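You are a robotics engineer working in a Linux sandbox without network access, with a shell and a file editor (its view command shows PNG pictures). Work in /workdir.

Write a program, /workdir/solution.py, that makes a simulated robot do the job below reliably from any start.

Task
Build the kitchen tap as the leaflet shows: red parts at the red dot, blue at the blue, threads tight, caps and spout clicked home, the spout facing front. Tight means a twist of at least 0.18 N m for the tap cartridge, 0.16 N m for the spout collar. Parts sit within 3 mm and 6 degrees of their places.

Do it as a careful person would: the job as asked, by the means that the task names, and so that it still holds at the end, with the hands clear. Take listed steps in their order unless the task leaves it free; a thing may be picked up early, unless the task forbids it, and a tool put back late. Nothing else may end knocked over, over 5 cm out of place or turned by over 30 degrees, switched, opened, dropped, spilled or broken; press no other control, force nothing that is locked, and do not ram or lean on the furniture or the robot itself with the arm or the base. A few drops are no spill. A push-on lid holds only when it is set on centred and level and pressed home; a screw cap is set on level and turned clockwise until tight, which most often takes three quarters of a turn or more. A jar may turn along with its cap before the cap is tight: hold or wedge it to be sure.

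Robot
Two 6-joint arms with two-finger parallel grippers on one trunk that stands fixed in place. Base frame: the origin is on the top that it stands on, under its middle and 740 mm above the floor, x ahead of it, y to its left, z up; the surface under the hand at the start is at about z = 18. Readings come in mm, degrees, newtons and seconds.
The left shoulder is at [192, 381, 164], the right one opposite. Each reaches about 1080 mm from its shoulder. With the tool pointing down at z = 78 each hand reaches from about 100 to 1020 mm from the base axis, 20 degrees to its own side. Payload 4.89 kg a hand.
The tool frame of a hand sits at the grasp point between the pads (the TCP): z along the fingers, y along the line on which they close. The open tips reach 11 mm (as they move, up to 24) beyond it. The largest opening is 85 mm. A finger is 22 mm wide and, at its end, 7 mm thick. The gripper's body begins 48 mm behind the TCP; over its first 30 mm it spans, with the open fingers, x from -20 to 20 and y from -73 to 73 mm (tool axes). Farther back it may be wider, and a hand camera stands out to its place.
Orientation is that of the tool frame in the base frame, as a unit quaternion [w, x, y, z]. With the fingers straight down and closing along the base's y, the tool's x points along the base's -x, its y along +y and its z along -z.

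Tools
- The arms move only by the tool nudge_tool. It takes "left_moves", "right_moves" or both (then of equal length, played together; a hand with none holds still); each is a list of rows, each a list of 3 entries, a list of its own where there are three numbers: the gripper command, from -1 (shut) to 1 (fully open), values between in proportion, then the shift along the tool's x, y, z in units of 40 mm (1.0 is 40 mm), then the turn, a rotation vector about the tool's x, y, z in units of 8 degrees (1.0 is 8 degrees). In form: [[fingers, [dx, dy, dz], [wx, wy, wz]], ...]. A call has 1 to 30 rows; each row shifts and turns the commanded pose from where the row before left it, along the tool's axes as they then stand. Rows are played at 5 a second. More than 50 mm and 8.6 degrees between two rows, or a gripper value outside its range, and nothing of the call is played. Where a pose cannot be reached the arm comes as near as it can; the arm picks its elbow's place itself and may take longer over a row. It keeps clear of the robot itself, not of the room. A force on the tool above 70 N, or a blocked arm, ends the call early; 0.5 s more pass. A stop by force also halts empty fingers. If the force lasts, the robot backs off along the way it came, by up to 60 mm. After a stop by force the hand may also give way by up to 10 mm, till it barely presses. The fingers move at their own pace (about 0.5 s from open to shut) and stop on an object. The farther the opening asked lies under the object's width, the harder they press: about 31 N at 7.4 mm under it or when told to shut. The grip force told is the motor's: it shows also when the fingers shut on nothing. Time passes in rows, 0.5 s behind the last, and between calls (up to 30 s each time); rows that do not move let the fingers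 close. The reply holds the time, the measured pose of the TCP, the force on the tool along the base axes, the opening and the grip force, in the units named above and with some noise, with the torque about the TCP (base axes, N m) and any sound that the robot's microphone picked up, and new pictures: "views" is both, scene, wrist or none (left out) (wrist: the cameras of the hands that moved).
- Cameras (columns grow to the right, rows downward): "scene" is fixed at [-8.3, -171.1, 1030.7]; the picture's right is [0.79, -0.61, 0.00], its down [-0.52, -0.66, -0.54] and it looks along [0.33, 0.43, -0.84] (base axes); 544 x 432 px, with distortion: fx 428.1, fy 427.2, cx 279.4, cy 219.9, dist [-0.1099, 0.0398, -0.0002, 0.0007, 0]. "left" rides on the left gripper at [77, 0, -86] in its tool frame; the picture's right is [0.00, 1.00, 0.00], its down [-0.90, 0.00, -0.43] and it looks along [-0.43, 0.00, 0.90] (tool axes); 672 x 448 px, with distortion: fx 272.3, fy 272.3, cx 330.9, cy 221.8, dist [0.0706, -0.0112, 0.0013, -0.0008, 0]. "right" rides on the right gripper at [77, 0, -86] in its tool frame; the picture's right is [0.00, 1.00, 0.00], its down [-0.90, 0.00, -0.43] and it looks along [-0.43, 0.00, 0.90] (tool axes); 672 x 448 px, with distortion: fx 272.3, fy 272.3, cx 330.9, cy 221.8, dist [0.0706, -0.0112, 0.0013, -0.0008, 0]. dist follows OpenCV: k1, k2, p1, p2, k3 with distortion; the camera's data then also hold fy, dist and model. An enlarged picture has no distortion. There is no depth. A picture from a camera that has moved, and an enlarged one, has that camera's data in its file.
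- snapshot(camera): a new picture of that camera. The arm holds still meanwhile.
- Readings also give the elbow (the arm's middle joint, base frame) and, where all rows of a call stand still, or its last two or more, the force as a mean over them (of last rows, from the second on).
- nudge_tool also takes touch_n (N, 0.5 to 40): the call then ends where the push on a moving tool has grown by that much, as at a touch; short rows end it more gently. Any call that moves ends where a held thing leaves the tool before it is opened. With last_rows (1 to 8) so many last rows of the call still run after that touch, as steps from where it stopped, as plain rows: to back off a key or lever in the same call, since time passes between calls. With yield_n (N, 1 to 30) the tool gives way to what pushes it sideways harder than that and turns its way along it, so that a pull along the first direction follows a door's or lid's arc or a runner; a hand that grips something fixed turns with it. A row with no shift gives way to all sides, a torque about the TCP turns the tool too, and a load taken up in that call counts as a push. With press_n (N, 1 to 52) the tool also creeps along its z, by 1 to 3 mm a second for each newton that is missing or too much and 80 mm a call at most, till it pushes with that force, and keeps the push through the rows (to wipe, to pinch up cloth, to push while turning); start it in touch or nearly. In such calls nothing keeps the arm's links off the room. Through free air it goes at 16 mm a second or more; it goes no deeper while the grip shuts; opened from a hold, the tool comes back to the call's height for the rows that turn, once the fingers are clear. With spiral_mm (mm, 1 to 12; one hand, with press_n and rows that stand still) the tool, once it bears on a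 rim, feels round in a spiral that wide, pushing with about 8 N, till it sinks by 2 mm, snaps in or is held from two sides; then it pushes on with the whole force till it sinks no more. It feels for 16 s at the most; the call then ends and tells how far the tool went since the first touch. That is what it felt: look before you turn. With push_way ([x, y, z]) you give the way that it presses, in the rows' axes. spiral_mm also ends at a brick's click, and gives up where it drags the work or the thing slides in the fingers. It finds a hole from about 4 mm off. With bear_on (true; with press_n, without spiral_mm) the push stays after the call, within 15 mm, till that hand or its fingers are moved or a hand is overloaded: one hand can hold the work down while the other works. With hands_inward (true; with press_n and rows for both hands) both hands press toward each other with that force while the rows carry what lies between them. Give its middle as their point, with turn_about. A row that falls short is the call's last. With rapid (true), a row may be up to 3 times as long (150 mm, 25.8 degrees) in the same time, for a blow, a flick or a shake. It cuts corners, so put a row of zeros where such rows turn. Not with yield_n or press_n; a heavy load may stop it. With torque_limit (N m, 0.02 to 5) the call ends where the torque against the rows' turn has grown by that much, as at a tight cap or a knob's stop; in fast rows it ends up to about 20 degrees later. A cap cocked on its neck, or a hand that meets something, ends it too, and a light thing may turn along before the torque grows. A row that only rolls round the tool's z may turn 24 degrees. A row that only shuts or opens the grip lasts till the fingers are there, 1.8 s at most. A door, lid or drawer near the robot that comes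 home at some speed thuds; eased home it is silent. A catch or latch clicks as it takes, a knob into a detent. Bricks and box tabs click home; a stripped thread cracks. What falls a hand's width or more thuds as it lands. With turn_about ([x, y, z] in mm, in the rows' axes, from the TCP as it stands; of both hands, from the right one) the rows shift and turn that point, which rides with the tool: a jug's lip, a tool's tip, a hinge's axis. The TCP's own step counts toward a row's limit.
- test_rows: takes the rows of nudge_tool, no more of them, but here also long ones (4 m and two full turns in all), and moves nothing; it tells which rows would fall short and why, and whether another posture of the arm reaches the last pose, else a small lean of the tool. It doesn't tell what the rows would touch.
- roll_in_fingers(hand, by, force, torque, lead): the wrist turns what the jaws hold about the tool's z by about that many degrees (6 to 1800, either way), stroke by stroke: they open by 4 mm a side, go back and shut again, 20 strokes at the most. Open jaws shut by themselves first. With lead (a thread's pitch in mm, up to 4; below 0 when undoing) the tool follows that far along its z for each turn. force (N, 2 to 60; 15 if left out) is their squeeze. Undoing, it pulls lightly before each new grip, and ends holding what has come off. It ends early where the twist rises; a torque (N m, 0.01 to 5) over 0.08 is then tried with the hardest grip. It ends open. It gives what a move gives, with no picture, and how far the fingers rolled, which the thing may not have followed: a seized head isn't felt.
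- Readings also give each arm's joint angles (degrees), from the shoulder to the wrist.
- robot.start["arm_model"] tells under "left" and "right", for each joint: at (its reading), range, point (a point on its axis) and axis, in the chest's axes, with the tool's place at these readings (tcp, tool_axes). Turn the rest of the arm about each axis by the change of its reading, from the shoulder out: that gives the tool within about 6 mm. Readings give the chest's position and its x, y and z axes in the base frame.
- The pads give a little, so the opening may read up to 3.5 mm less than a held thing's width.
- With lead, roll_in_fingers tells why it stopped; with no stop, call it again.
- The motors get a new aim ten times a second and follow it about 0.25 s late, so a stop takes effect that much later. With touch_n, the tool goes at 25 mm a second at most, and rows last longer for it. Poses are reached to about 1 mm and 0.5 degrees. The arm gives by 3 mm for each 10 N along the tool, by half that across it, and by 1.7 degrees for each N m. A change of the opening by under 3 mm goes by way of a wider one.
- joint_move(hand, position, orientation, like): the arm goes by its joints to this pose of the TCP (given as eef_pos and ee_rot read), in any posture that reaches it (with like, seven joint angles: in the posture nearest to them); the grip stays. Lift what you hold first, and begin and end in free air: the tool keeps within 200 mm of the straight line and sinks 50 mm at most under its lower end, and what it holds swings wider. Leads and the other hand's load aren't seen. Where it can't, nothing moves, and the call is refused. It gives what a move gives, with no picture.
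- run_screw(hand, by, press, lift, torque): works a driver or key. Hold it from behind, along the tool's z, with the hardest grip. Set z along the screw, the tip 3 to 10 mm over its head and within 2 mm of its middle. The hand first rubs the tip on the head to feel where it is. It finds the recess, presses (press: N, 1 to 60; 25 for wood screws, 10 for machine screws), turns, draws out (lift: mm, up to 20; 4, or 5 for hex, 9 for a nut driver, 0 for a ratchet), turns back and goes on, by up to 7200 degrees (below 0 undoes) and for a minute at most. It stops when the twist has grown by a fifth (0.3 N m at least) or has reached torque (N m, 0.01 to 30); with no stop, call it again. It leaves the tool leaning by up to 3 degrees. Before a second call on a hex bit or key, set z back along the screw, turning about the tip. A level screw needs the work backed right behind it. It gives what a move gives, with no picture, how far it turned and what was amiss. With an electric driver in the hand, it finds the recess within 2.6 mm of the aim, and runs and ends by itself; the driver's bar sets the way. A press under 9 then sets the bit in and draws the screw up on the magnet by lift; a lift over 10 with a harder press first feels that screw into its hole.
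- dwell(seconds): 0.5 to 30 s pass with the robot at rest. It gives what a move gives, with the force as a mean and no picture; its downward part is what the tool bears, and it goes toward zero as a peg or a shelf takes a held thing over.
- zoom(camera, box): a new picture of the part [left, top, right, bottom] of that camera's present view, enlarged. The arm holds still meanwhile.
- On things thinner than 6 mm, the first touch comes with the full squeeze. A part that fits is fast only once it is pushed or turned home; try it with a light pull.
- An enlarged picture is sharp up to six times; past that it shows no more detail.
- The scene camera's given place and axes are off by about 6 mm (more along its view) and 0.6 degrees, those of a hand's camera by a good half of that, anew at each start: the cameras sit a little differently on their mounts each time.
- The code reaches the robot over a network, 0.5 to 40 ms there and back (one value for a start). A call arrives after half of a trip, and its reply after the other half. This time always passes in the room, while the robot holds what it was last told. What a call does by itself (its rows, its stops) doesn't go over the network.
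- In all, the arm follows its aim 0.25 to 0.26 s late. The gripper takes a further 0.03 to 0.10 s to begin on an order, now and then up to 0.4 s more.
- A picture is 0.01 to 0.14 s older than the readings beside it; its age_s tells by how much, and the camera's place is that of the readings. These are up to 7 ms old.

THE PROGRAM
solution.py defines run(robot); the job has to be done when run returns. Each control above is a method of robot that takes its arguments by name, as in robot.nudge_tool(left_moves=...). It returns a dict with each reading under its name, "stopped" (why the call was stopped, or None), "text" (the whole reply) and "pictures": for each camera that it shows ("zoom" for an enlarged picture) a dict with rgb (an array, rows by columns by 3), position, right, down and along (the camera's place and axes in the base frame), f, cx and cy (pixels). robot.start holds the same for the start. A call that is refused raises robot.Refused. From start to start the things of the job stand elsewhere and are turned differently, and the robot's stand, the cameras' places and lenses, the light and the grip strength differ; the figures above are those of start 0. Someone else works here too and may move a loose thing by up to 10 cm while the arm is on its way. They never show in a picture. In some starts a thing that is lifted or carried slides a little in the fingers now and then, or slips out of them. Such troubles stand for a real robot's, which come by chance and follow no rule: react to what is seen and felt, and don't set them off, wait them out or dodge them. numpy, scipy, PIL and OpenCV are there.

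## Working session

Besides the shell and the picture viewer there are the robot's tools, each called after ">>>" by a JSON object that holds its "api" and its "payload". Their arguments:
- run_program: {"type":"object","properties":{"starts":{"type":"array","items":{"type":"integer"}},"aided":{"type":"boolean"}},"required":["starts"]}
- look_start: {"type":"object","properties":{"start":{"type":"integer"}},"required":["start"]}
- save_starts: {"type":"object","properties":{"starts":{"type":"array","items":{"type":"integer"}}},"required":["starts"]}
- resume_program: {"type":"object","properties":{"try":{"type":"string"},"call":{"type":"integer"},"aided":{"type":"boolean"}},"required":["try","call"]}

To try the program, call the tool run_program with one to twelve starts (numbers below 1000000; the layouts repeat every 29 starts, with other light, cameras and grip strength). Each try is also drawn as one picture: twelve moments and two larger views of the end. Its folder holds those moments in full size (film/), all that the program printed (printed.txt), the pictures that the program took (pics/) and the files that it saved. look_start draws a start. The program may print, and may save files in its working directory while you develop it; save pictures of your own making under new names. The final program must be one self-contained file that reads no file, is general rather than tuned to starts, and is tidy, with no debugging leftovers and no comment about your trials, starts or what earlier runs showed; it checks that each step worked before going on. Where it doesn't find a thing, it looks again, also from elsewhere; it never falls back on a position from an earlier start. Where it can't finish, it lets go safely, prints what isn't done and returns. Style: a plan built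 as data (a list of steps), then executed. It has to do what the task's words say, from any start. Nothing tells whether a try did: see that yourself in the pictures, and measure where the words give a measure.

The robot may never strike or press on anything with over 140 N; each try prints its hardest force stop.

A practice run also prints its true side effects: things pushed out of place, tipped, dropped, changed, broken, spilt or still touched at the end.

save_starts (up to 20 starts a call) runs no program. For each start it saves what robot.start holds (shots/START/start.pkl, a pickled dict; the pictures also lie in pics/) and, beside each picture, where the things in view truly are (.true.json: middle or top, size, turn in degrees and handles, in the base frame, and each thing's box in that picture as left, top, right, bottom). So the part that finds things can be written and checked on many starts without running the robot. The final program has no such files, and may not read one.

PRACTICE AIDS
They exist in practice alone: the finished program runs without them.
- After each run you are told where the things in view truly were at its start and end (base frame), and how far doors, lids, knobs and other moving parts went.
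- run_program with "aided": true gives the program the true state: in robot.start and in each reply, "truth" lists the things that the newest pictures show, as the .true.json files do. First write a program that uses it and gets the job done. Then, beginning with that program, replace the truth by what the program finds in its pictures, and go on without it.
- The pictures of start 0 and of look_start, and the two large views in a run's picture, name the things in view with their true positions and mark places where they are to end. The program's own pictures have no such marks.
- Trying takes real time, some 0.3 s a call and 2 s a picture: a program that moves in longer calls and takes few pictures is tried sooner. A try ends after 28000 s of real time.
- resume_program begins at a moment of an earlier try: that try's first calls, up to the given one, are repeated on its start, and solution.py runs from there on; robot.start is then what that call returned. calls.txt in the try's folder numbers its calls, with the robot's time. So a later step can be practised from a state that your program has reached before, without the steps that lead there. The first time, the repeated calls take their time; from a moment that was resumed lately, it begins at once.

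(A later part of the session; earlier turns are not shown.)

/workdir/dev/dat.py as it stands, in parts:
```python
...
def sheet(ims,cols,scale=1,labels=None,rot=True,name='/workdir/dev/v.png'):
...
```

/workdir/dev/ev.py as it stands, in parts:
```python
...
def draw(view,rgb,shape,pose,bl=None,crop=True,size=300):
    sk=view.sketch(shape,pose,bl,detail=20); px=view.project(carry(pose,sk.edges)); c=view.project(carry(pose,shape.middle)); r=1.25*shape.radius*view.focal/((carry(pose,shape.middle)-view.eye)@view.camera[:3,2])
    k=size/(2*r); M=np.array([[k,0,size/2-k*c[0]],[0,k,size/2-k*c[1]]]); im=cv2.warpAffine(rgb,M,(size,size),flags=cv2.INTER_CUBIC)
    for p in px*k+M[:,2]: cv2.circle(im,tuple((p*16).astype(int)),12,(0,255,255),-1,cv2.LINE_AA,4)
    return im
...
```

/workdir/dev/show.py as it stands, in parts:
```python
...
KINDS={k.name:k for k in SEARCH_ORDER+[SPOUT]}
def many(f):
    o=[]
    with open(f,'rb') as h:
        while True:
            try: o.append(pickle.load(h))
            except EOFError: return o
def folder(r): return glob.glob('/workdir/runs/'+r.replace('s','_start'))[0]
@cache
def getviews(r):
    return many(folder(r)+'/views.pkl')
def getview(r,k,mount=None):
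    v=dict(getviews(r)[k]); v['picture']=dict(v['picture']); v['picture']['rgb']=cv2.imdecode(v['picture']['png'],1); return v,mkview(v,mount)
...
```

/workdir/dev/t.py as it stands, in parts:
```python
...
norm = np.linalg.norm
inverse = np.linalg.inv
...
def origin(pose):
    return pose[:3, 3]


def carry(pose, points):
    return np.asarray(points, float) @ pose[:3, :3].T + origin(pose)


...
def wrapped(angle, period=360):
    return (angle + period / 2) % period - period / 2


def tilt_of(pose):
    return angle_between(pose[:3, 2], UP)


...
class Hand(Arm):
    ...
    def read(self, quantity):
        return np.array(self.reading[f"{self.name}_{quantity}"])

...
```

```bash
cd /workdir/runs; sed -n 388,394p 017_start6/trace.txt | cut -c1-200; echo; sed -n 168,176p 017_start8/trace.txt | cut -c1-220; cd ../dev; cat > tr.py <<'E'
from show import *
# truth of the parts that moved, picture by picture
for r in sys.argv[1:]:
    last={}
    print('##',r)
    V=getviews(r)
    known=[]
    for k,v in enumerate(V):
        for t in v['truth'] or []:
            if 'tilt' not in t: continue
            c=np.array(t['centre']); 
            if any(n==t['name'] and norm(c-p)<2.5 and abs(t['tilt']-tl)<4 for n,p,tl in known): continue
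            known.append((t['name'],c,t['tilt']))
            if k>11 and norm(c-origin(v['tool']))>45 and not (abs(c[0]-348)<3 and t['tilt']<4) and 'spout' not in t['name'][-5:]: print(' p%d call %d'%(k,v['n']),t['name'],c,'yaw',t['yaw'],'tilt',t['tilt'])
    getviews.cache_clear()
E
OMP_NUM_THREADS=1 python3 - 017s{1,2,3,6,8,10,17,20,22,24,26,28} < tr.py; sed -i "s#glob.glob('/workdir/runs/'+r.replace('s','_start'))\[0\]#'/workdir/runs/'+r.replace('s','_start')#" show.py; OMP_NUM_THREADS=1 python3 - raw 017s6:74,75,77,79 017s20:38,33 < show.py
```

```text
388 797.2 nudge_tool {'left_moves': 8} [279.7,334.7,130.5] [0.3,0.2,-0.3] [-0.04,0.03,0.04] 55.2 0.1 [-13.7,-33.0,0.0,143.0,99.9,89.7,0.7] []
389 797.2 zoom {}       
390 798.6 joint_move {} [277.8,333.5,126.5] [0.0,0.6,0.1] [-0.05,0.03,-0.02] 55.2 0.1 [-13.6,-33.0,0.0,143.6,100.5,89.6,1.2] []
391 799.6 dwell {'seconds': 0.5} [277.9,333.7,126.6] [-0.2,-1.2,-0.4] [-0.03,-0.02,-0.01] 55.2 0.1 [-13.7,-33.1,0.0,143.6,100.5,89.6,1.2] []
392 802.8 nudge_tool {'left_moves': 12, 'touch_n': 8} [268.3,330.3,71.1] [-0.1,0.6,0.6] [-0.04,-0.02,0.01] 55.2 0.1 [-13.5,-29.1,0.0,151.2,112.1,89.6,1.4] ["stopped in row 11 (left hand): the force on
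393 804.3 dwell {'seconds': 1} [268.4,330.3,71.2] [-0.8,0.2,1.2] [-0.01,-0.02,0.0] 55.2 0.1 [-13.5,-29.1,0.0,151.2,112.1,89.6,1.4] []
394 806.4 nudge_tool {'left_moves': 8} [266.5,331.3,150.6] [0.0,0.8,-0.2] [0.04,0.0,0.03] 55.2 0.1 [-13.7,-37.2,0.0,141.4,94.2,89.7,1.1] []

168 468.9 test_rows {'left_moves': 23}       ['every row is in reach']
169 474.3 nudge_tool {'left_moves': 22} [256.8,420.7,137.4] [0.6,0.2,-0.2] [0.0,0.02,0.02] 52.0 0.1 [-43.9,-44.8,0.0,145.5,90.7,89.6,-162.5] []
170 474.3 zoom {}       
171 475.5 joint_move {} [254.9,419.9,127.6] [0.3,-0.5,0.2] [0.02,0.02,0.0] 52.0 0.0 [-44.7,-44.9,0.0,146.9,91.6,89.2,-161.1] []
172 476.5 dwell {'seconds': 0.5} [254.7,419.8,127.2] [0.4,0.0,-0.9] [-0.02,0.02,0.0] 52.0 0.0 [-44.8,-44.9,0.0,147.0,91.7,89.2,-161.1] []
173 479.4 nudge_tool {'left_moves': 12, 'touch_n': 8} [248.2,412.7,75.9] [-0.1,-0.2,0.5] [0.0,0.02,-0.02] 52.0 0.0 [-44.5,-43.3,0.0,154.4,100.7,89.2,-160.9] []
174 480.9 dwell {'seconds': 1} [248.3,412.7,76.0] [0.5,0.2,0.2] [0.03,0.04,0.03] 52.0 0.0 [-44.6,-43.3,0.0,154.4,100.7,89.2,-160.9] []
175 483.0 nudge_tool {'left_moves': 8} [247.8,412.1,154.4] [0.0,0.1,-0.4] [-0.01,0.01,0.03] 52.0 0.1 [-44.5,-48.4,0.0,143.7,85.1,89.2,-160.9] []
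176 483.0 test_rows {'left_moves': 28}       ['every row is in reach']
## 017s1
 p18 call 68 leg socket [233.  25.  24.] yaw -90.0 tilt 0
 p27 call 133 leg socket [383.  25.  24.] yaw -90.0 tilt 0
 p34 call 181 valve shroud [462. 489.  39.] yaw 51.0 tilt 0
 p78 call 409 battery pack [864. 185. 318.] yaw 60.0 tilt 0
 p79 call 412 leg socket [458.  25.  24.] yaw -90.0 tilt 0
## 017s2
 p17 call 65 leg socket [233.  25.  24.] yaw -90.0 tilt 0
 p26 call 120 tap cartridge [300. 240.  37.] yaw -74.0 tilt 101
 p33 call 167 leg socket [308.  25.  24.] yaw -90.0 tilt 0
 p72 call 401 battery pack [864. 185. 318.] yaw 60.0 tilt 0
 p72 call 401 leg socket [458.  25.  24.] yaw -90.0 tilt 0
## 017s3
 p21 call 80 leg socket [ 233. -175.   24.] yaw -90.0 tilt 0
 p45 call 237 cabinet knob [822. 695. 134.] yaw -86.0 tilt 0
 p70 call 383 leg socket [ 458. -175.   24.] yaw -90.0 tilt 0
 p70 call 383 glue gun [883. -26. 209.] yaw 60.0 tilt 0
## 017s6
 p20 call 77 leg socket [ 233. -175.   24.] yaw -90.0 tilt 0
 p21 call 80 leg socket [ 308. -175.   24.] yaw -90.0 tilt 0
 p40 call 210 leg socket [ 383. -175.   24.] yaw -90.0 tilt 0
 p52 call 283 cross handle [233. 211.  34.] yaw -39.0 tilt 0
## 017s8
 p17 call 65 leg socket [233.  25.  24.] yaw -90.0 tilt 0
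 p56 call 283 cabinet knob [822. 895. 134.] yaw -86.0 tilt 0
 p76 call 402 battery pack [864. 185. 318.] yaw 60.0 tilt 0
 p76 call 402 leg socket [458.  25.  24.] yaw -90.0 tilt 0
## 017s10
 p17 call 66 leg socket [233.  25.  24.] yaw -90.0 tilt 0
 p24 call 110 tap cartridge [240. 771.  12.] yaw 171.0 tilt 100
 p51 call 265 cabinet knob [822. 895. 134.] yaw -86.0 tilt 0
 p63 call 335 index cap [248. 597.  34.] yaw 25.0 tilt 0
 p84 call 445 battery pack [864. 185. 318.] yaw 60.0 tilt 0
 p84 call 445 glue gun [884. 174. 209.] yaw 60.0 tilt 0
 p85 call 448 leg socket [458.  25.  24.] yaw -90.0 tilt 0
## 017s17
 p17 call 65 leg socket [233.  25.  24.] yaw -90.0 tilt 0
 p75 call 398 battery pack [864. 185. 318.] yaw 60.0 tilt 0
 p75 call 398 leg socket [458.  25.  24.] yaw -90.0 tilt 0
## 017s20
 p17 call 65 leg socket [ 308. -225.   24.] yaw -90.0 tilt 0
 p27 call 127 leg socket [ 383. -225.   24.] yaw -90.0 tilt 0
 p30 call 150 tap cartridge [300. -10.  38.] yaw 97.0 tilt 101
 p32 call 167 tap cartridge [294.  -8.  37.] yaw 99.0 tilt 88
## 017s22
 p18 call 69 leg socket [ 233. -175.   24.] yaw -90.0 tilt 0
 p22 call 94 cabinet knob [822. 695. 134.] yaw -86.0 tilt 0
 p22 call 94 battery charger [930. 600. 143.] yaw 90.0 tilt 0
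 p108 call 518 spout collar [247. 379.  38.] yaw 35.0 tilt 9
 p119 call 572 battery pack [864. -15. 318.] yaw 60.0 tilt 0
 p120 call 575 leg socket [ 458. -175.   24.] yaw -90.0 tilt 0
## 017s24
 p17 call 65 leg socket [233.  25.  24.] yaw -90.0 tilt 0
 p18 call 68 leg socket [308.  25.  24.] yaw -90.0 tilt 0
 p49 call 265 cross handle [245. 388.  34.] yaw 178.0 tilt 0
 p76 call 406 battery pack [864. 185. 318.] yaw 60.0 tilt 0
 p76 call 406 leg socket [458.  25.  24.] yaw -90.0 tilt 0
 p77 call 409 leg socket [383.  25.  24.] yaw -90.0 tilt 0
## 017s26
 p18 call 69 leg socket [ 233. -175.   24.] yaw -90.0 tilt 0
 p30 call 157 tap cartridge [316. 403.  38.] yaw -15.0 tilt 100
 p52 call 279 cross handle [344. 434.  34.] yaw -150.0 tilt 0
 p83 call 439 glue gun [883. -26. 209.] yaw 60.0 tilt 0
 p83 call 439 leg socket [ 458. -175.   24.] yaw -90.0 tilt 0
## 017s28
 p17 call 65 leg socket [233.  25.  24.] yaw -90.0 tilt 0
 p30 call 152 tap cartridge [288. 622.  64.] yaw 81.0 tilt 0
 p50 call 270 cabinet knob [821. 895. 134.] yaw -86.0 tilt 0
 p71 call 393 leg socket [458.  25.  24.] yaw -90.0 tilt 0
 p71 call 393 glue gun [884. 174. 209.] yaw 60.0 tilt 0
```

View /workdir/dev/v.png

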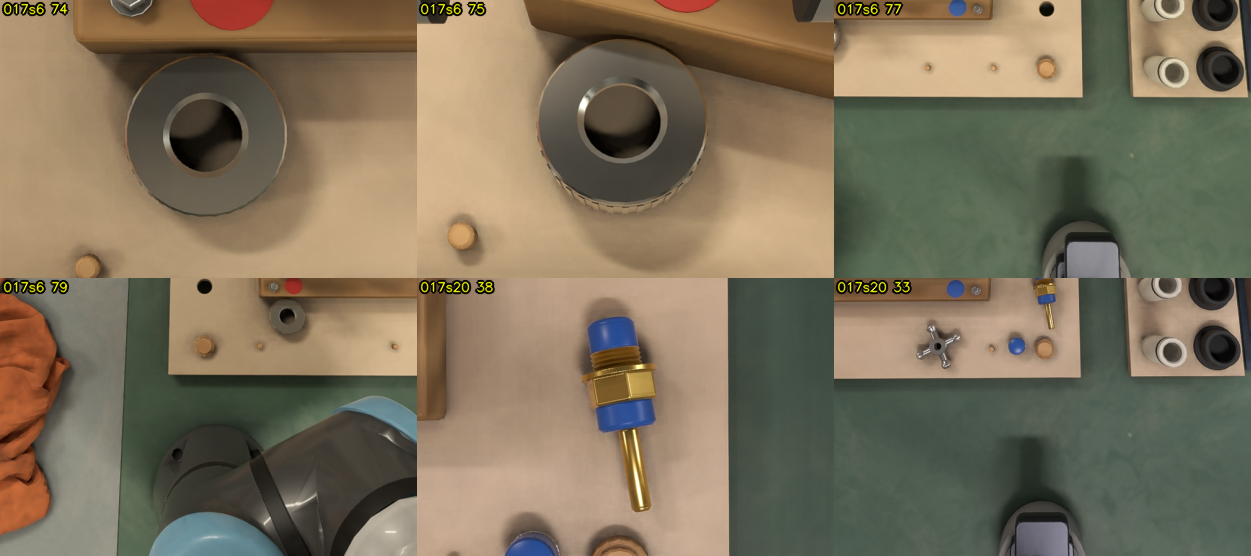

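```bash
cd /workdir/runs; grep -h -B3 "held thing left" 017_*/trace.txt | grep -v test_rows | sed -E "s/\['stopped in (row [0-9]+).*/\1/" | cut -c1-170; cd ../dev; cat > st.py <<'E'
import sys,glob,re,collections,numpy as np
R=sys.argv[1]
S=collections.defaultdict(list)
for f in sorted(glob.glob(f'/workdir/runs/{R}_*/log.txt')):
    L=open(f).read().split('\n'); prev=''
    for i,l in enumerate(L):
        m=re.match(r'\d+ \d+ p(\d+) (measure|in hand|examine) ([a-z ]+?) (\[?[-\d.,]+\]?) (.*)',l)
        if not m: continue
        k=m[3].split()[-1]; sc=np.max(eval(m[4])); what=m[2]+('2' if m[2]=='measure' and 'grasp' in L[i-1] else '')
        S[k,what].append(sc)
        if m[2]=='in hand' and 'slid' in L[i+1]:
            j=i+1
            while 'slid' in L[j+1]: j+=1
            print(f.split('/')[3][9:],'p'+m[1],k,m[4],m[5].split()[-1],'->',' '.join(L[j].split()[4:]))
        if m[2]=='examine' and sc>.6: S[k,'d'].append(np.r_[eval(m[5].split()[0]),eval(m[5].split()[1])])
for k,v in sorted(S.items()):
    if k[1]=='d': v=np.array(v); print(k,'lat max %.1f z %.1f..%.1f tilt max %.1f yaw %.1f'%(np.hypot(v[:,0],v[:,1]).max(),v[:,2].min(),v[:,2].max(),np.hypot(v[:,3],v[:,4]).max(),abs(v[:,5]).max()))
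    else: v=np.sort(v); print(k,len(v),v[:5],np.median(v).round(2))
E
python3 st.py 017
```

```text
101 178.9 joint_move {} [240.3,772.4,31.6] [0.2,-1.0,0.3] [-0.01,-0.01,0.01] 36.4 0.0 [-83.9,7.6,0.0,132.2,130.6,88.2,-168.9] []
102 179.9 dwell {'seconds': 0.5} [240.3,772.4,31.7] [0.8,0.1,-0.1] [-0.01,0.0,0.01] 36.4 0.0 [-83.9,7.5,0.0,132.2,130.6,88.2,-168.9] []
103 181.3 nudge_tool {'left_moves': 1} [240.3,772.4,31.8] [-0.9,0.9,0.4] [0.02,-0.04,0.01] 22.1 43.6 [-83.9,7.5,0.0,132.2,130.5,88.2,-168.9] []
104 183.4 nudge_tool {'left_moves': 4, 'touch_n': 20} [240.0,771.7,49.7] [-0.3,-0.1,0.1] [-0.02,0.0,-0.01] 14.6 0.0 [-83.9,5.0,0.0,131.3,127.2,88.1,-168.9] row 4
--
159 393.9 nudge_tool {'left_moves': 1} [288.7,-9.8,57.4] [-0.5,0.1,0.1] [-0.01,-0.01,0.0] 22.3 27.9 [50.3,12.4,0.0,126.7,146.3,98.5,49.8] []
160 395.4 nudge_tool {'left_moves': 4, 'touch_n': 20} [288.5,-10.4,75.8] [0.7,0.3,0.8] [0.04,-0.02,0.01] 14.0 0.2 [50.4,10.2,0.0,125.7,143.0,98.5,49.8] []
162 396.3 nudge_tool {'left_moves': 29} [288.5,-10.3,76.7] [-0.5,-0.6,0.2] [0.0,-0.02,-0.01] 14.7 0.0 [50.4,10.1,0.0,125.6,143.0,98.5,49.8] row 1
--
355 822.7 nudge_tool {'left_moves': 1} [444.4,359.4,49.9] [-1.4,0.5,-0.1] [0.02,0.03,0.02] 58.0 34.5 [-11.1,4.9,0.0,131.0,125.9,90.2,-0.8] []
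356 824.1 nudge_tool {'left_moves': 4, 'touch_n': 20} [444.4,359.5,68.0] [-0.1,0.4,-0.7] [0.0,-0.02,0.02] 58.0 34.3 [-11.1,2.7,0.0,129.8,122.5,90.2,-0.8] []
358 826.1 nudge_tool {'left_moves': 13} [435.6,356.7,203.7] [0.1,0.0,-0.1] [0.01,0.02,-0.03] 50.2 0.1 [-11.2,-10.0,0.0,118.4,98.7,89.7,1.9] row 7
--
510 1060.3 nudge_tool {'left_moves': 1} [256.0,395.3,57.5] [0.2,0.3,0.2] [0.01,0.02,0.02] 42.8 38.0 [-25.6,-33.2,0.0,155.7,115.1,96.4,-40.3] []
511 1061.8 nudge_tool {'left_moves': 4, 'touch_n': 20} [255.8,395.4,74.4] [-0.8,0.2,-0.9] [0.03,-0.01,0.01] 42.8 37.7 [-25.5,-35.5,0.0,153.4,110.1,96.5,-40.1] []
513 1063.9 nudge_tool {'left_moves': 18} [263.7,388.4,213.3] [0.0,0.1,1.1] [0.03,0.02,-0.01] 33.0 0.0 [-22.9,-41.6,0.0,134.0,84.5,96.1,-37.6] row 8
--
275 620.8 nudge_tool {'left_moves': 1} [232.4,195.3,48.9] [-0.4,0.1,0.8] [0.01,0.0,0.02] 57.8 20.5 [24.2,-17.2,0.0,152.6,135.3,90.0,-20.9] []
276 622.2 nudge_tool {'left_moves': 4, 'touch_n': 20} [232.3,195.6,66.2] [-0.2,-0.8,0.0] [-0.01,0.02,0.0] 57.8 20.4 [24.2,-20.6,0.0,150.9,130.2,90.0,-21.0] []
278 624.4 nudge_tool {'left_moves': 12} [269.7,181.6,204.9] [-0.4,0.6,-0.6] [0.0,0.01,-0.03] 50.4 0.1 [23.7,-26.7,0.0,131.0,104.0,90.1,-21.4] row 8
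1 p75 collar 0.58 0.15 -> 0.59 [0.07,-0.07,0.21] [0.12,-2.88,-0.1]
1 p80 spout 0.61 0.48 -> 0.66 [-0.15,0.13,6.49] [0.04,-0.09,-0.03]
1 p81 spout 0.65 0.11 -> 0.65 [0.7,-0.05,-0.25] [0.0,0.08,-0.02]
10 p32 cartridge 0.60 1.19 -> 0.69 [-2.74,-0.24,4.11] [-0.33,1.93,0.05]
10 p53 handle 0.84 1.57 -> 0.85 [0.33,-0.27,1.62] [-0.1,-1.06,-0.28]
10 p86 spout 0.64 1.07 -> 0.65 [0.4,-0.32,1.23] [-0.21,-0.1,0.25]
17 p52 handle 0.87 1.61 -> 0.87 [1.31,0.28,0.61] [-0.66,-0.44,0.49]
17 p77 spout 0.70 2.04 -> 0.72 [-1.61,0.43,2.04] [-0.53,-0.74,0.64]
2 p28 cartridge 0.65 0.54 -> 0.71 [-2.35,-0.16,2.63] [-0.27,-2.11,-0.01]
2 p54 handle 0.80 4.42 -> 0.84 [2.64,-0.11,0.36] [0.68,5.06,0.48]
2 p74 spout 0.65 1.90 -> 0.67 [-2.19,-0.03,1.05] [-0.06,0.32,0.07]
22 p24 cartridge 0.61 1.99 -> 0.73 [-1.69,-0.1,3.64] [0.21,1.52,-0.22]
22 p121 spout 0.73 1.90 -> 0.73 [-1.57,-0.1,-0.52] [0.1,0.01,-0.12]
24 p67 cap 0.95 1.51 -> 0.96 [0.11,-0.28,-0.75] [0.65,-8.44,0.72]
28 p29 cartridge 0.72 1.51 -> 0.75 [-1.23,-0.14,1.94] [-0.9,0.99,1.2]
28 p73 spout 0.65 2.35 -> 0.67 [2.99,0.09,8.36] [-0.11,1.84,0.11]
8 p52 handle 0.87 3.35 -> 0.89 [2.47,0.12,0.04] [0.05,-2.64,0.03]
8 p78 spout 0.72 2.32 -> 0.77 [-2.36,0.07,1.27] [-0.24,-0.54,0.28]
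('cap', 'd') lat max 1.5 z -0.3..0.6 tilt max 1.8 yaw 20.1
('cap', 'examine') 23 [0.2  0.89 0.89 0.9  0.9 ] 0.93
('cap', 'in hand') 23 [0.89 0.9  0.9  0.91 0.92] 0.93
('cap', 'measure') 23 [0.92 0.92 0.93 0.95 0.95] 0.96
('cap', 'measure2') 31 [0.88 0.9  0.91 0.91 0.92] 0.94
('cartridge', 'd') lat max 1.3 z -1.5..-0.4 tilt max 0.9 yaw 14.4
('cartridge', 'examine') 25 [0.08 0.1  0.77 0.78 0.79] 0.82
('cartridge', 'in hand') 31 [0.6  0.61 0.65 0.69 0.69] 0.72
('cartridge', 'measure') 33 [0.36 0.64 0.71 0.74 0.75] 0.81
('cartridge', 'measure2') 27 [0.7  0.73 0.73 0.75 0.75] 0.8
('collar', 'd') lat max 0.5 z -0.7..0.2 tilt max 0.5 yaw 28.0
('collar', 'examine') 16 [0.41 0.45 0.46 0.46 0.49] 0.9
('collar', 'in hand') 10 [0.58 0.9  0.92 0.92 0.92] 0.92
('collar', 'measure') 18 [0.06 0.07 0.58 0.66 0.69] 0.96
('collar', 'measure2') 12 [0.9  0.91 0.91 0.92 0.93] 0.93
('handle', 'd') lat max 1.1 z -0.3..0.5 tilt max 0.6 yaw 0.8
('handle', 'examine') 31 [0.29 0.29 0.29 0.29 0.29] 0.8
('handle', 'in hand') 23 [0.8  0.83 0.84 0.87 0.87] 0.88
('handle', 'measure') 31 [0.77 0.83 0.84 0.84 0.84] 0.9
('handle', 'measure2') 31 [0.81 0.82 0.82 0.83 0.84] 0.86
('shroud', 'd') lat max 1.1 z -1.0..0.0 tilt max 1.9 yaw 8.7
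('shroud', 'examine') 24 [0.38 0.56 0.74 0.75 0.75] 0.77
('shroud', 'in hand') 22 [0.79 0.82 0.82 0.82 0.82] 0.84
('shroud', 'measure') 24 [0.88 0.88 0.9  0.9  0.91] 0.96
('shroud', 'measure2') 24 [0.82 0.89 0.89 0.9  0.9 ] 0.91
('spout', 'd') lat max 1.4 z -1.7..-0.1 tilt max 0.6 yaw 1.2
('spout', 'examine') 45 [0.36 0.37 0.38 0.38 0.38] 0.46
('spout', 'in hand') 12 [0.61 0.64 0.65 0.65 0.65] 0.68
('spout', 'measure') 10 [0.65 0.69 0.72 0.72 0.76] 0.76
('spout', 'measure2') 10 [0.66 0.68 0.69 0.69 0.7 ] 0.72
('washer', 'd') lat max 1.9 z -0.5..0.3 tilt max 1.1 yaw 22.9
('washer', 'examine') 24 [0.86 0.89 0.89 0.89 0.9 ] 0.91
('washer', 'in hand') 24 [0.87 0.87 0.88 0.88 0.88] 0.91
('washer', 'measure') 24 [0.93 0.93 0.94 0.94 0.94] 0.96
('washer', 'measure2') 30 [0.88 0.9  0.9  0.9  0.92] 0.94
```

```bash
cd /workdir/runs; show(){ echo "## $1"; grep -v "  seen" 017_start$1/log.txt | grep -v "  slid"| grep -A$3 -m1 "== fit the $2" | cut -c1-130; }; show 2 "red cartridge" 20; show 22 "red cartridge" 11;  cd ../dev; cat > show2.py <<'E'
from show import *
ims=[];lab=[]
for a in sys.argv[2:]:
    r,ks=a.split(':')
    for k in map(int,ks.split(',')):
        v,V=getview(r,k); F=[f for f in many(folder(r)+'/fits.pkl') if f['pic']-f['nviews']<k<=f['pic'] and f['pic']-k<2]
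        f=F[0] if sys.argv[1]!='best' else max(F,key=lambda f:f['score'])
        ims.append(draw(V,v['picture']['rgb'],KINDS[f['kind']].shape,f['prior' if sys.argv[1]=='prior' else 'pose'],[],size=440)); lab.append(f"{r} {k} {f['score']:.2f}")
sheet(ims,3,1,lab)
E
OMP_NUM_THREADS=1 python3 - first 017s1:75,80 017s10:32 017s22:24 017s3:22,74 < show2.py
```

```text
## 2
90 162 p21 == fit the red cartridge at the red port
93 167 p22 measure red cartridge 0.77 [200.91,758.0,12.28] 99.80 0.00
93 167 p22 grasp 70.26 23 36 19.80 80.00 True
96 173 p23 measure red cartridge 0.77 [200.68,757.92,12.08] 99.59 0.00
96 173 p23 grasp 67.89 23 36 19.59 80.00 True
102 182 p23 closed 22.40 23 [0.02,-0.09,-0.2] [0.4,-0.2,0.6] 42.8
107 192 p24 in hand red cartridge 0.72 [0.29,-0.14,0.3] [0.1,0.37,-0.03] 0.61
111 200 p25 in hand red cartridge 0.71 [-0.36,-0.04,-0.08] [0.05,-0.96,-0.11] 0.77
113 202 p25 over [-0.46,0.11,3.28] 2.41
115 205 p25 pressed 0.18 False [-0.5,-0.7,3.5]
120 215 p26 measure red cartridge 0.71 [299.94,240.25,37.93] 101.69 26.00
120 215 p26 grasp 68.93 23 36 1.69 100.00 True
123 218 p27 measure red cartridge 0.70 [299.75,240.25,37.47] 100.98 26.00
123 218 p27 grasp 66.49 23 36 0.98 100.00 True
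129 228 p27 closed 22.50 23 [-0.26,-0.09,0.2] [-0.1,0.6,0.4] 43.3
133 236 p28 in hand red cartridge 0.65 [0.16,-0.15,0.17] [0.0,-0.37,-0.24] 0.54
136 238 p29 in hand red cartridge 0.73 [-0.01,0.01,0.0] [0.12,0.86,0.01] 0.59
138 240 p29 over [-0.58,0.34,15.58] 101.13
141 246 p29 pressed -1.27 False [1.6,-3.7,6.9]
151 262 p29 closed 23.00 23 [-0.39,0.31,-0.09] [-0.7,-0.9,0.5] 42.1
153 332 p29 rolled False 82.94 1230.00 None
## 22
91 160 p21 == fit the red cartridge at the red port
94 166 p22 measure red cartridge 0.80 [449.48,560.0,12.04] 99.52 0.00
94 166 p22 grasp 66.88 23 36 9.52 90.00 True
97 171 p23 measure red cartridge 0.80 [449.41,560.02,12.06] 99.48 0.00
97 171 p23 grasp 64.87 23 36 9.48 90.00 True
103 181 p23 closed 22.40 23 [-0.25,0.12,-0.02] [-0.6,0.4,-0.4] 34.5
108 191 p24 in hand red cartridge 0.61 [1.1,-0.14,1.01] [0.18,0.94,-0.13] 1.99
111 193 p25 in hand red cartridge 0.73 [-0.0,-0.02,-0.03] [0.07,0.04,0.03] 0.06
113 195 p25 over [0.02,-0.17,15.43] 88.48
116 201 p25 pressed -1.29 False [1.4,-3.0,5.2]
126 217 p25 closed 22.30 23 [-0.02,0.08,0.02] [-0.1,0.0,0.5] 34.4
128 287 p25 rolled False 82.89 1240.00 None
```

View /workdir/dev/v.png

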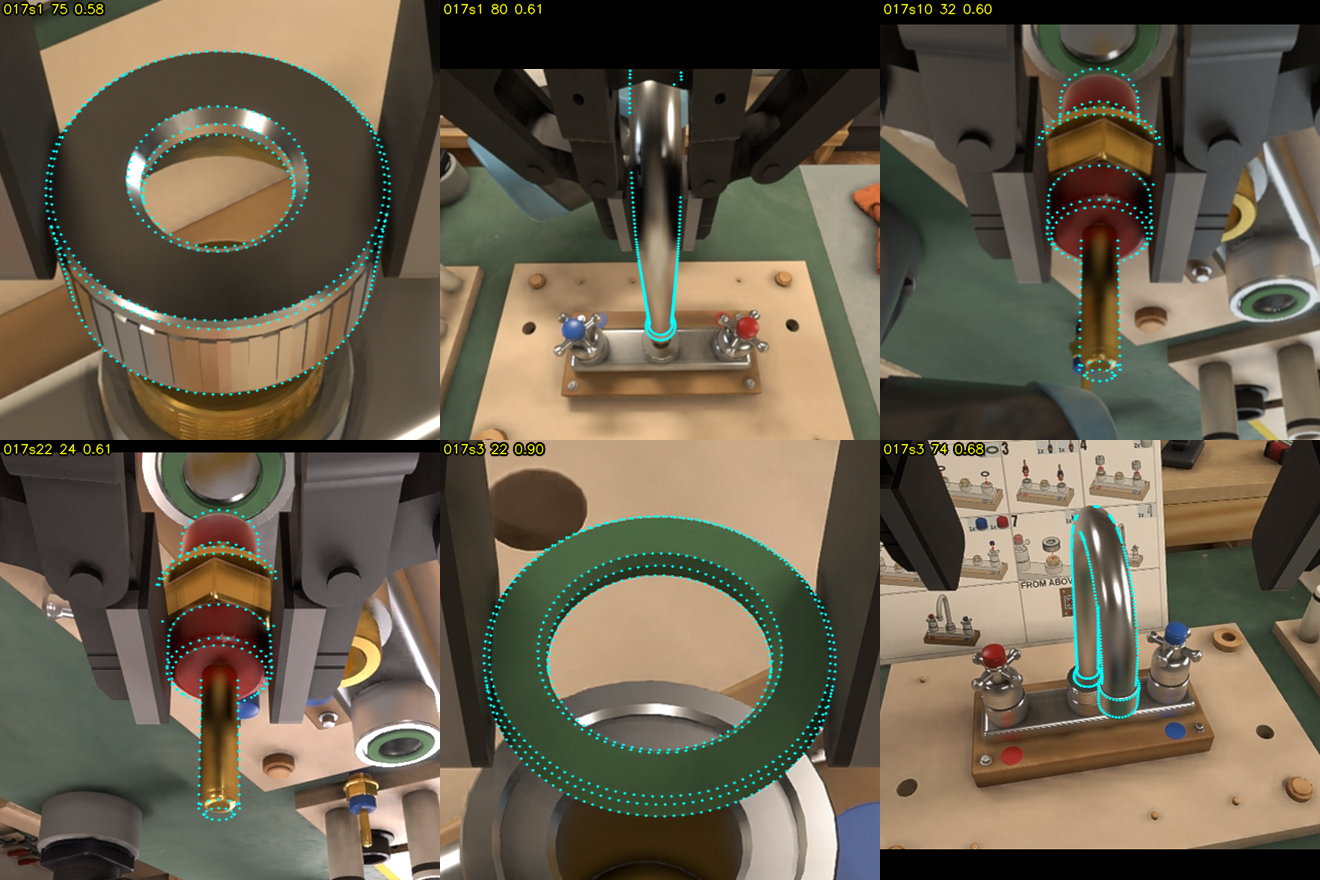

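```bash
cd /workdir/dev; cat > ih.py <<'E'
from show import *
import re,collections
out=collections.defaultdict(list)
for d in sorted(glob.glob(f'/workdir/runs/{sys.argv[1]}_*')):
    r=d.split('/')[-1].replace('_start','s'); F=many(d+'/fits.pkl'); V=getviews(r); lastp=-9
    for l in open(d+'/log.txt'):
        m=re.match(r'\d+ \d+ p(\d+) in hand',l)
        if not m: continue
        k=int(m[1]); again=k==lastp+1; lastp=k
        if again: continue
        f=[x for x in F if x['pic']==k]; kind=KINDS[f[0]['kind']]; v=V[k]; nm=kind.name.split()[-1]
        mid=kind.shape.middle if nm!='spout' else np.array([59.5,0,83.])
        c=carry(f[0]['prior'],mid); T=[t for t in v['truth'] if t['name'].endswith(nm)]
        if not T: continue
        t=min(T,key=lambda t:norm(c-t['centre'])); R=v['tool'][:3,:3]
        e=lambda p:(carry(p,mid)-t['centre'])@R
        b=max(f,key=lambda x:x['score']); beta=180-tilt_of(inverse(v['tool'])@f[0]['prior'])
        out[nm+('L' if beta>50 else '')].append((r,k,e(f[0]['prior']),e(f[0]['pose']),e(b['pose']),t['tilt'],tilt_of(f[0]['prior'])))
    getviews.cache_clear()
for k,v in out.items():
    P,Q=np.array([x[2] for x in v]),np.array([x[3] for x in v])
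    print(k,len(v),'prior',P.mean(0),P.std(0),'firm',Q.mean(0),Q.std(0),'tilt',[x[5] for x in v if x[5]>2])
    for x in v:
        if max(norm(x[2]),norm(x[4]))>1.9: print('    ',x[0],x[1],x[2].round(1),x[3].round(1),x[4].round(1),x[5])
E
OMP_NUM_THREADS=1 python3 - 017 < ih.py; sed -n 197,201p ../runs/017_start8/trace.txt | cut -c1-200
cat > ../solution.py <<'E'
import numpy as np
def run(robot):
    rows=[[0.2235,[0,0,66/11/40],[0,0,0]]]*11+[[0.2235,[0,0,0],[0,0,0]]]
    print(list(robot.start))
    print(robot.test_rows(left_moves=rows)['text'])
    r=robot.nudge_tool(left_moves=rows,touch_n=8); print(r['stopped'], r['text'])
E
```

```text
washer 24 prior [ 0.04 -0.11  0.18] [0.27 0.28 0.46] firm [-0.02 -0.21  0.15] [0.3  0.34 0.39] tilt [4]
cartridgeL 9 prior [ 0.37 -0.04 -0.42] [0.53 0.32 0.51] firm [ 0.74 -0.14 -0.02] [0.6  0.38 0.5 ] tilt [4, 76, 3]
     017s10 32 [-0.4 -0.1 -1. ] [ 0.4 -0.2 -0.4] [-3.1 -0.4  3.1] 4
     017s2 28 [ 1.2  0.1 -1. ] [ 1.3 -0.1 -0.8] [-1.2 -0.1  1.7] 1
     017s22 24 [ 0.8 -0.4 -0.8] [ 1.9 -0.6  0.2] [-0.9 -0.5  2.9] 3
     017s28 29 [ 0.5  0.4 -0.1] [0.3 0.4 0.1] [-0.7  0.3  1.9] 1
cartridge 18 prior [-0.29  0.02 -0.09] [0.41 0.32 0.29] firm [-0.13 -0.02  0.07] [0.32 0.48 0.33] tilt []
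shroud 22 prior [-0.29 -0.03  0.21] [0.36 0.35 0.32] firm [-0.29 -0.09  0.2 ] [0.33 0.38 0.37] tilt []
handle 22 prior [-0.58 -0.03 -0.03] [1.03 0.21 0.5 ] firm [-0.3  -0.1   0.19] [0.53 0.21 0.57] tilt [5]
     017s10 53 [-1.2  0.1 -1.7] [-0.3 -0.2 -0.9] [-0.9 -0.2 -0.1] 1
     017s17 52 [-1.8 -0.3 -0.5] [-0.7  0.   0.4] [-0.5 -0.   0.1] 1
     017s2 54 [-3.3  0.   0.2] [-1.4 -0.   1.5] [-0.7 -0.1  0.6] 5
     017s8 52 [-3.2  0.3  0.4] [-1.5  0.4  1.6] [-0.8  0.4  0.5] 2
cap 22 prior [ 0.08 -0.01 -0.05] [0.51 0.34 0.49] firm [ 0.09 -0.09 -0.03] [0.44 0.41 0.45] tilt [3, 3, 10, 3]
collar 10 prior [-0.02  0.03 -0.03] [0.35 0.28 0.26] firm [-0.06 -0.06 -0.04] [0.3  0.28 0.22] tilt []
spout 10 prior [ 1.31 -0.35 -0.17] [1.25 0.39 1.32] firm [ 0.81 -0.33 -0.55] [0.51 0.35 0.67] tilt [4]
     017s1 80 [ 0.4 -0.5 -1. ] [ 0.5 -0.6 -0.9] [ 0.2 -0.4  5.5] 1
     017s10 86 [-0.3 -0.4 -2.2] [ 0.2 -0.7 -1.7] [ 0.1 -0.7 -1. ] 2
     017s17 77 [ 2.7 -1.3  1.1] [ 1.6 -0.8  0.2] [ 1.1 -0.9  3.1] 1
     017s2 74 [ 2.6 -0.   0.8] [ 1.1  0.1 -0.3] [ 0.4 -0.   1.9] 0
     017s28 73 [-1.3 -0.  -2.8] [ 0.3  0.3 -1.5] [1.6 0.1 5.5] 4
     017s3 72 [ 2.1 -0.7  0.6] [ 1.6 -0.8  0.2] [ 1.6 -0.8  0.2] 0
197 546.4 joint_move {} [258.6,422.0,126.0] [0.4,-0.2,0.3] [-0.02,-0.04,0.01] 51.8 0.1 [-44.0,-44.3,0.0,147.1,93.4,89.4,168.2] []
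198 547.4 dwell {'seconds': 0.5} [258.7,422.1,126.2] [0.4,0.5,-0.1] [-0.01,0.0,0.01] 51.8 0.0 [-44.0,-44.3,0.0,147.1,93.4,89.4,168.2] []
199 550.7 nudge_tool {'left_moves': 12, 'touch_n': 8} [251.4,414.6,61.8] [-0.4,0.4,-0.6] [-0.01,-0.04,0.03] 51.8 0.0 [-43.8,-41.1,0.0,156.4,105.9,89.4,168.3] []
200 551.5 joint_move {} [250.9,414.0,57.2] [1.0,0.7,-0.5] [0.01,-0.02,0.03] 51.8 0.0 [-43.8,-40.6,0.0,157.0,107.0,89.4,168.4] []
201 552.5 dwell {'seconds': 0.5} [250.8,413.9,57.2] [-0.6,-0.3,-0.4] [-0.01,0.01,0.04] 51.8 0.1 [-43.8,-40.6,0.0,157.0,107.0,89.4,168.4] []
```

>>> {"api": "resume_program", "payload": {"try": "017_start8", "call": 172}}

```text
start 8: the program ran to its end; ended at 479 s after 2 calls; force stops 0; side effects: none; picture: runs/018_start8/film.png
truly, at the start (base frame, mm): fibre washer middle [233.0, 635.0, 37.0], turned -90.0 degrees; valve shroud middle [244.0, 409.0, 42.0], turned -115.0 degrees; cross handle middle [445.0, 627.0, 34.0], turned -83.0 degrees; fibre washer middle [233.0, 245.0, 37.0], turned -90.0 degrees; valve shroud middle [457.0, 338.0, 39.0], turned -119.0 degrees; cross handle middle [238.0, 530.0, 34.0], turned 84.0 degrees; tap cartridge middle [183.0, 684.0, 38.0], turned -3.0 degrees; index cap middle [230.0, 593.0, 34.0], turned -90.0 degrees; tap cartridge middle [182.0, 337.0, 38.0], turned 85.0 degrees; index cap middle [278.0, 279.0, 34.0], turned 14.0 degrees; spout collar middle [439.0, 416.0, 35.0], turned -43.0 degrees; tap spout middle [506.0, 189.0, 119.0], turned 50.0 degrees; leg tube middle [383.0, 105.0, 58.0], turned -90.0 degrees; leg tube middle [308.0, 105.0, 58.0], turned -90.0 degrees; leg tube middle [458.0, 105.0, 58.0], turned -90.0 degrees; leg tube middle [233.0, 105.0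, 58.0], turned -90.0 degrees
truly, at the end (base frame, mm): fibre washer middle [348.0, 525.0, 101.0], turned -91.0 degrees; valve shroud middle [244.0, 409.0, 42.0], turned -115.0 degrees; cross handle middle [445.0, 627.0, 34.0], turned -83.0 degrees; valve shroud middle [457.0, 338.0, 39.0], turned -119.0 degrees; cross handle middle [238.0, 530.0, 34.0], turned 84.0 degrees; tap cartridge middle [348.0, 525.0, 121.0], turned -55.0 degrees; index cap middle [230.0, 593.0, 34.0], turned -90.0 degrees; tap cartridge middle [348.0, 355.0, 121.0], turned 76.0 degrees; index cap middle [278.0, 279.0, 34.0], turned 14.0 degrees; spout collar middle [439.0, 416.0, 35.0], turned -43.0 degrees; tap spout middle [506.0, 189.0, 119.0], turned 50.0 degrees; leg tube middle [233.0, 105.0, 58.0], turned -90.0 degrees; leg tube middle [308.0, 105.0, 58.0], turned -90.0 degrees; leg tube middle [383.0, 105.0, 58.0], turned -90.0 degrees; leg tube middle [458.0, 105.0, 58.0], turned -90.0 degrees; tap leaflet middle [631.0, 469.0, 133.0], turned -90.0 degrees
['stopped', 'text', 'clock', 'left_eef_pos', 'left_ee_rot', 'left_ft_force', 'left_mean force', 'left_wrist_torque', 'left_width', 'left_grip_force', 'left_joint angles', 'left_elbow', 'right_eef_pos', 'right_ee_rot', 'right_ft_force', 'right_mean force', 'right_wrist_torque', 'right_width', 'right_grip_force', 'right_joint angles', 'right_elbow', 'chest position', 'chest axes', 'pictures', 'arm_model']
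left hand would fall short: row 10, 11 (row 10: the arm would meet the robot's body; short by 6.0 mm and 0.0 degrees; no clear posture reaches the last pose from here; it does with the tool turned by [6.0, 13.0, -3.0] degrees about the base axes)
None clock: 479.4
left_eef_pos: [248.5, 412.4, 76.0]
left_ee_rot: [0.026, 0.846, 0.525, -0.086]
left_ft_force: [0.1, -0.3, 0.5]
left_wrist_torque: [-0.03, 0.03, 0.0]
left_width: 51.9
left_grip_force: 0.0
left_joint angles: [-44.5, -43.3, 0.0, 154.4, 100.7, 89.2, -160.9]
left_elbow: [-141.2, 208.3, 474.8]
left hand out of reach, approached as far as the arm can: row 10 (row 10: the arm would meet the robot's body; short by 5.0 mm and 0.0 degrees)
right_eef_pos: [300.4, -680.4, 419.1]
right_ee_rot: [0.0, 0.0, 1.0, 0.0]
right_ft_force: [0.5, 0.5, -0.5]
right_wrist_torque: [-0.04, -0.04, 0.01]
right_width: 85.1
right_grip_force: 0.0
right_joint angles: [-69.5, -20.8, 0.0, 96.0, 75.2, 90.0, -69.5]
right_elbow: [14.0, -276.7, 561.6]
left joints allow a turn about the tool's z of: [10.0, -30.0]
chest position: [0.1, -0.1, 163.8]
chest axes: [[1.0, 0.0, 0.0], [0.0, 1.0, 0.0], [0.0, 0.0, 1.0]]
```

```bash
cd /workdir/dev; cat > ../solution.py <<'E'
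import numpy as np
def run(robot):
    g=2*54.5/85-1
    rows=[[g,[0,0,66/11/40],[0,0,0]]]*7+[[g,[0,0,0],[0,0,0]]]
    r=robot.nudge_tool(left_moves=rows,touch_n=8)
    for k in range(9):
        r=robot.nudge_tool(left_moves=[[g,[0,0,3/40],[0,0,0]]],touch_n=8); print(r['left_eef_pos'],r['left_ft_force'],r['left_wrist_torque'],r['stopped'],[l for l in r['text'].split('\n') if ':' not in l[:22]])
E
```

```text
(no output)
```

>>> {"api": "resume_program", "payload": {"try": "017_start6", "call": 391}}

```text
start 6: the program ran to its end; ended at 809 s after 10 calls; force stops 0; side effects: tap handle is still touched; picture: runs/019_start6/film.png
truly, at the start (base frame, mm): fibre washer middle [233.0, 435.0, 37.0], turned -90.0 degrees; valve shroud middle [451.0, 244.0, 39.0], turned 14.0 degrees; cross handle middle [387.0, 430.0, 34.0], turned -147.0 degrees; fibre washer middle [233.0, 45.0, 37.0], turned -90.0 degrees; valve shroud middle [323.0, 52.0, 39.0], turned -42.0 degrees; cross handle middle [233.0, 195.0, 34.0], turned -45.0 degrees; index cap middle [253.0, 469.0, 34.0], turned 50.0 degrees; tap cartridge middle [174.0, 345.0, 38.0], turned 151.0 degrees; index cap middle [264.0, 110.0, 34.0], turned -88.0 degrees; spout collar middle [270.0, 332.0, 35.0], turned 96.0 degrees; tap spout middle [506.0, -11.0, 119.0], turned 50.0 degrees; tap leaflet middle [612.0, 265.0, 133.0], turned -90.0 degrees; leg tube middle [383.0, -95.0, 58.0], turned -90.0 degrees; leg tube middle [308.0, -95.0, 58.0], turned -90.0 degrees; leg tube middle [458.0, -95.0, 58.0], turned -90.0 degrees; leg tube middle [233.0, -95.0, 58.0], turned -90.0 degrees
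truly, at the end (base frame, mm): valve shroud middle [348.0, 325.0, 117.0], turned 14.0 degrees; cross handle middle [348.0, 325.0, 138.0], turned -134.0 degrees; index cap middle [348.0, 325.0, 155.0], turned 50.0 degrees; spout collar middle [270.0, 332.0, 35.0], turned 96.0 degrees; tap spout middle [506.0, -11.0, 119.0], turned 50.0 degrees; tap leaflet middle [612.0, 265.0, 133.0], turned -90.0 degrees; leg tube middle [383.0, -95.0, 58.0], turned -90.0 degrees; orange t-shirt middle [170.0, 755.0, 19.0], its own corners (two of the hem, then the upper outer ends) [[242.0, 801.0, 2.0], [261.0, 790.0, 2.0], [208.0, 705.0, 1.0], [234.0, 707.0, 2.0]], the middle of its top edge [75.0, 744.0, 21.0], 23% lying open
[270.1, 330.5, 82.4] [0.3, -0.1, 0.7] [0.03, -0.01, 0.0] None ["left joints allow a turn about the tool's z of: [170.0, -170.0]"]
[269.5, 331.1, 79.7] [0.7, 0.2, 0.0] [0.01, 0.0, 0.0] None ["left joints allow a turn about the tool's z of: [170.0, -170.0]"]
[268.7, 331.0, 76.4] [0.2, -0.7, 0.4] [0.01, 0.02, -0.02] None ["left joints allow a turn about the tool's z of: [170.0, -170.0]"]
[267.7, 330.6, 73.8] [0.3, -0.6, -0.3] [0.01, 0.02, -0.01] None ["left joints allow a turn about the tool's z of: [170.0, -170.0]"]
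[267.9, 330.8, 71.4] [-1.0, 0.4, 1.2] [-0.02, -0.04, 0.05] None ["left joints allow a turn about the tool's z of: [170.0, -170.0]"]
[268.2, 331.1, 70.4] [1.3, -0.3, 4.3] [0.01, -0.21, -0.01] None ["left joints allow a turn about the tool's z of: [170.0, -170.0]"]
[268.1, 331.1, 70.0] [-1.6, 0.9, 3.2] [-0.02, -0.23, 0.02] stopped in row 1 (left hand): the force on the tool changed by as much as was asked; the commanded pose now lies on the row's line, as far along as the tool got ["left joints allow a turn about the tool's z of: [170.0, -170.0]", "stopped in row 1 (left hand): the force on the tool changed by as much as was asked; the commanded pose now lies on the row's line, as far along as the tool got"]
[268.1, 331.0, 70.0] [1.3, 0.7, 7.8] [0.1, -0.44, 0.0] None ["left joints allow a turn about the tool's z of: [170.0, -170.0]"]
[268.7, 330.8, 69.2] [1.5, -0.1, 12.4] [0.13, -0.69, 0.04] None ["left joints allow a turn about the tool's z of: [170.0, -170.0]"]
```

```bash
cd /workdir/dev
cat > hy.py <<'E'
from show import *
for d in sorted(glob.glob(f'/workdir/runs/{sys.argv[1]}_*')):
    r=d.split('/')[-1].replace('_start','s'); last={}; o=''
    for k,v in enumerate(getviews(r)):
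        for t in v['truth'] or []:
            if t['name']=='cross handle' and abs(t['centre'][2]-138)<2 and abs(t['centre'][0]-348)<2:
                key=round(t['centre'][1]/20); y=wrapped(t['yaw']-45,90)
                if key not in last or abs(last[key]-y)>0.5: o+=f" [{key*20}] p{k}:{y:.0f}"
                last[key]=y
    print(r,o); getviews.cache_clear()
E
OMP_NUM_THREADS=1 python3 - 017 < hy.py; grep -A30 -m1 "== fit the red cap" ../runs/017_start1/log.txt | cut -c1-130
```

```text
017s1  [520] p53:0 [360] p58:0 [520] p63:6
017s10  [520] p54:0 [360] p59:0
017s17  [520] p53:-1 [360] p58:0
017s2  [520] p50:0 [360] p55:0
017s20 
017s22  [320] p86:0 [160] p91:0
017s24  [520] p45:0 [360] p58:0
017s26  [320] p61:0 [160] p66:0
017s28  [520] p48:0 [360] p53:0
017s3  [320] p48:0 [160] p53:0
017s6  [320] p48:0 [160] p61:0 [320] p76:1
017s8  [520] p54:-1 [360] p59:0
304 694 p59 == fit the red cap at the red port
307 700 p60 measure red cap 0.96 [261.89,488.59,35.24] 3.03 26.00
307 700 p60 grasp 24.61 20.50 33.50 4.79 3.00 True
310 704 p61 measure red cap 0.94 [261.81,488.8,34.55] 2.02 26.00
310 704 p61 grasp 27.40 20.50 33.50 10.00 10.00 True
313 708 p62 measure red cap 0.94 [261.9,488.79,34.85] 1.98 26.00
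313 708 p62 grasp 23.62 20.50 33.50 10.00 10.00 True
319 717 p62 closed 20.70 20.50 [0.06,-0.32,0.05] [-0.6,0.0,0.6] 21.2
323 721 p63 in hand red cap 0.93 [0.07,-0.09,0.04] [-0.11,0.91,-0.04] 0.29
325 724 p63 over [-0.14,0.25,15.81] 9.30
326 726 p63 ['heard: snap']
327 728 p63 pressed -2.58 True [-2.6,-1.9,14.2]
335 738 p65 examine red cap [0.92,0.92,0.92] [-0.42,0.15,0.1] [0.04,1.0,-20.09]
335 738 p65 == fit the blue cap at the blue port
338 743 p66 measure blue cap 0.96 [242.47,283.97,35.25] 4.17 26.00
338 743 p66 grasp 28.41 20.50 33.50 8.69 10.00 True
341 748 p67 measure blue cap 0.92 [242.46,283.77,34.77] 3.27 26.00
341 748 p67 grasp 25.80 20.50 33.50 8.03 10.00 True
344 752 p68 measure blue cap 0.94 [242.21,283.82,34.63] 1.59 26.00
344 752 p68 grasp 26.50 20.50 33.50 10.00 10.00 True
347 757 p69 measure blue cap 0.94 [242.23,283.93,34.6] 0.88 26.00
347 757 p69 grasp 24.50 20.50 33.50 10.00 10.00 True
353 767 p69 closed 20.80 20.50 [0.59,0.04,0.25] [-0.5,-0.2,0.6] 21.3
357 772 p70 in hand blue cap 0.95 [0.03,-0.06,0.04] [-0.09,1.19,0.11] 0.32
359 774 p70 over [0.03,-0.2,15.71] 9.06
360 777 p70 ['heard: snap']
364 784 p70 pressed -3.99 True [-1.1,0.8,12.3]
372 795 p72 examine blue cap [0.93,0.93,0.93] [0.1,0.13,0.23] [0.5,0.78,-2.41]
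372 795 p72 == fit the collar at the middle port
375 800 p73 measure collar 0.98 [451.83,377.88,35.82] 1.86 26.00
375 800 p73 grasp 10.44 41.50 54.50 0.00 0.00 True
```

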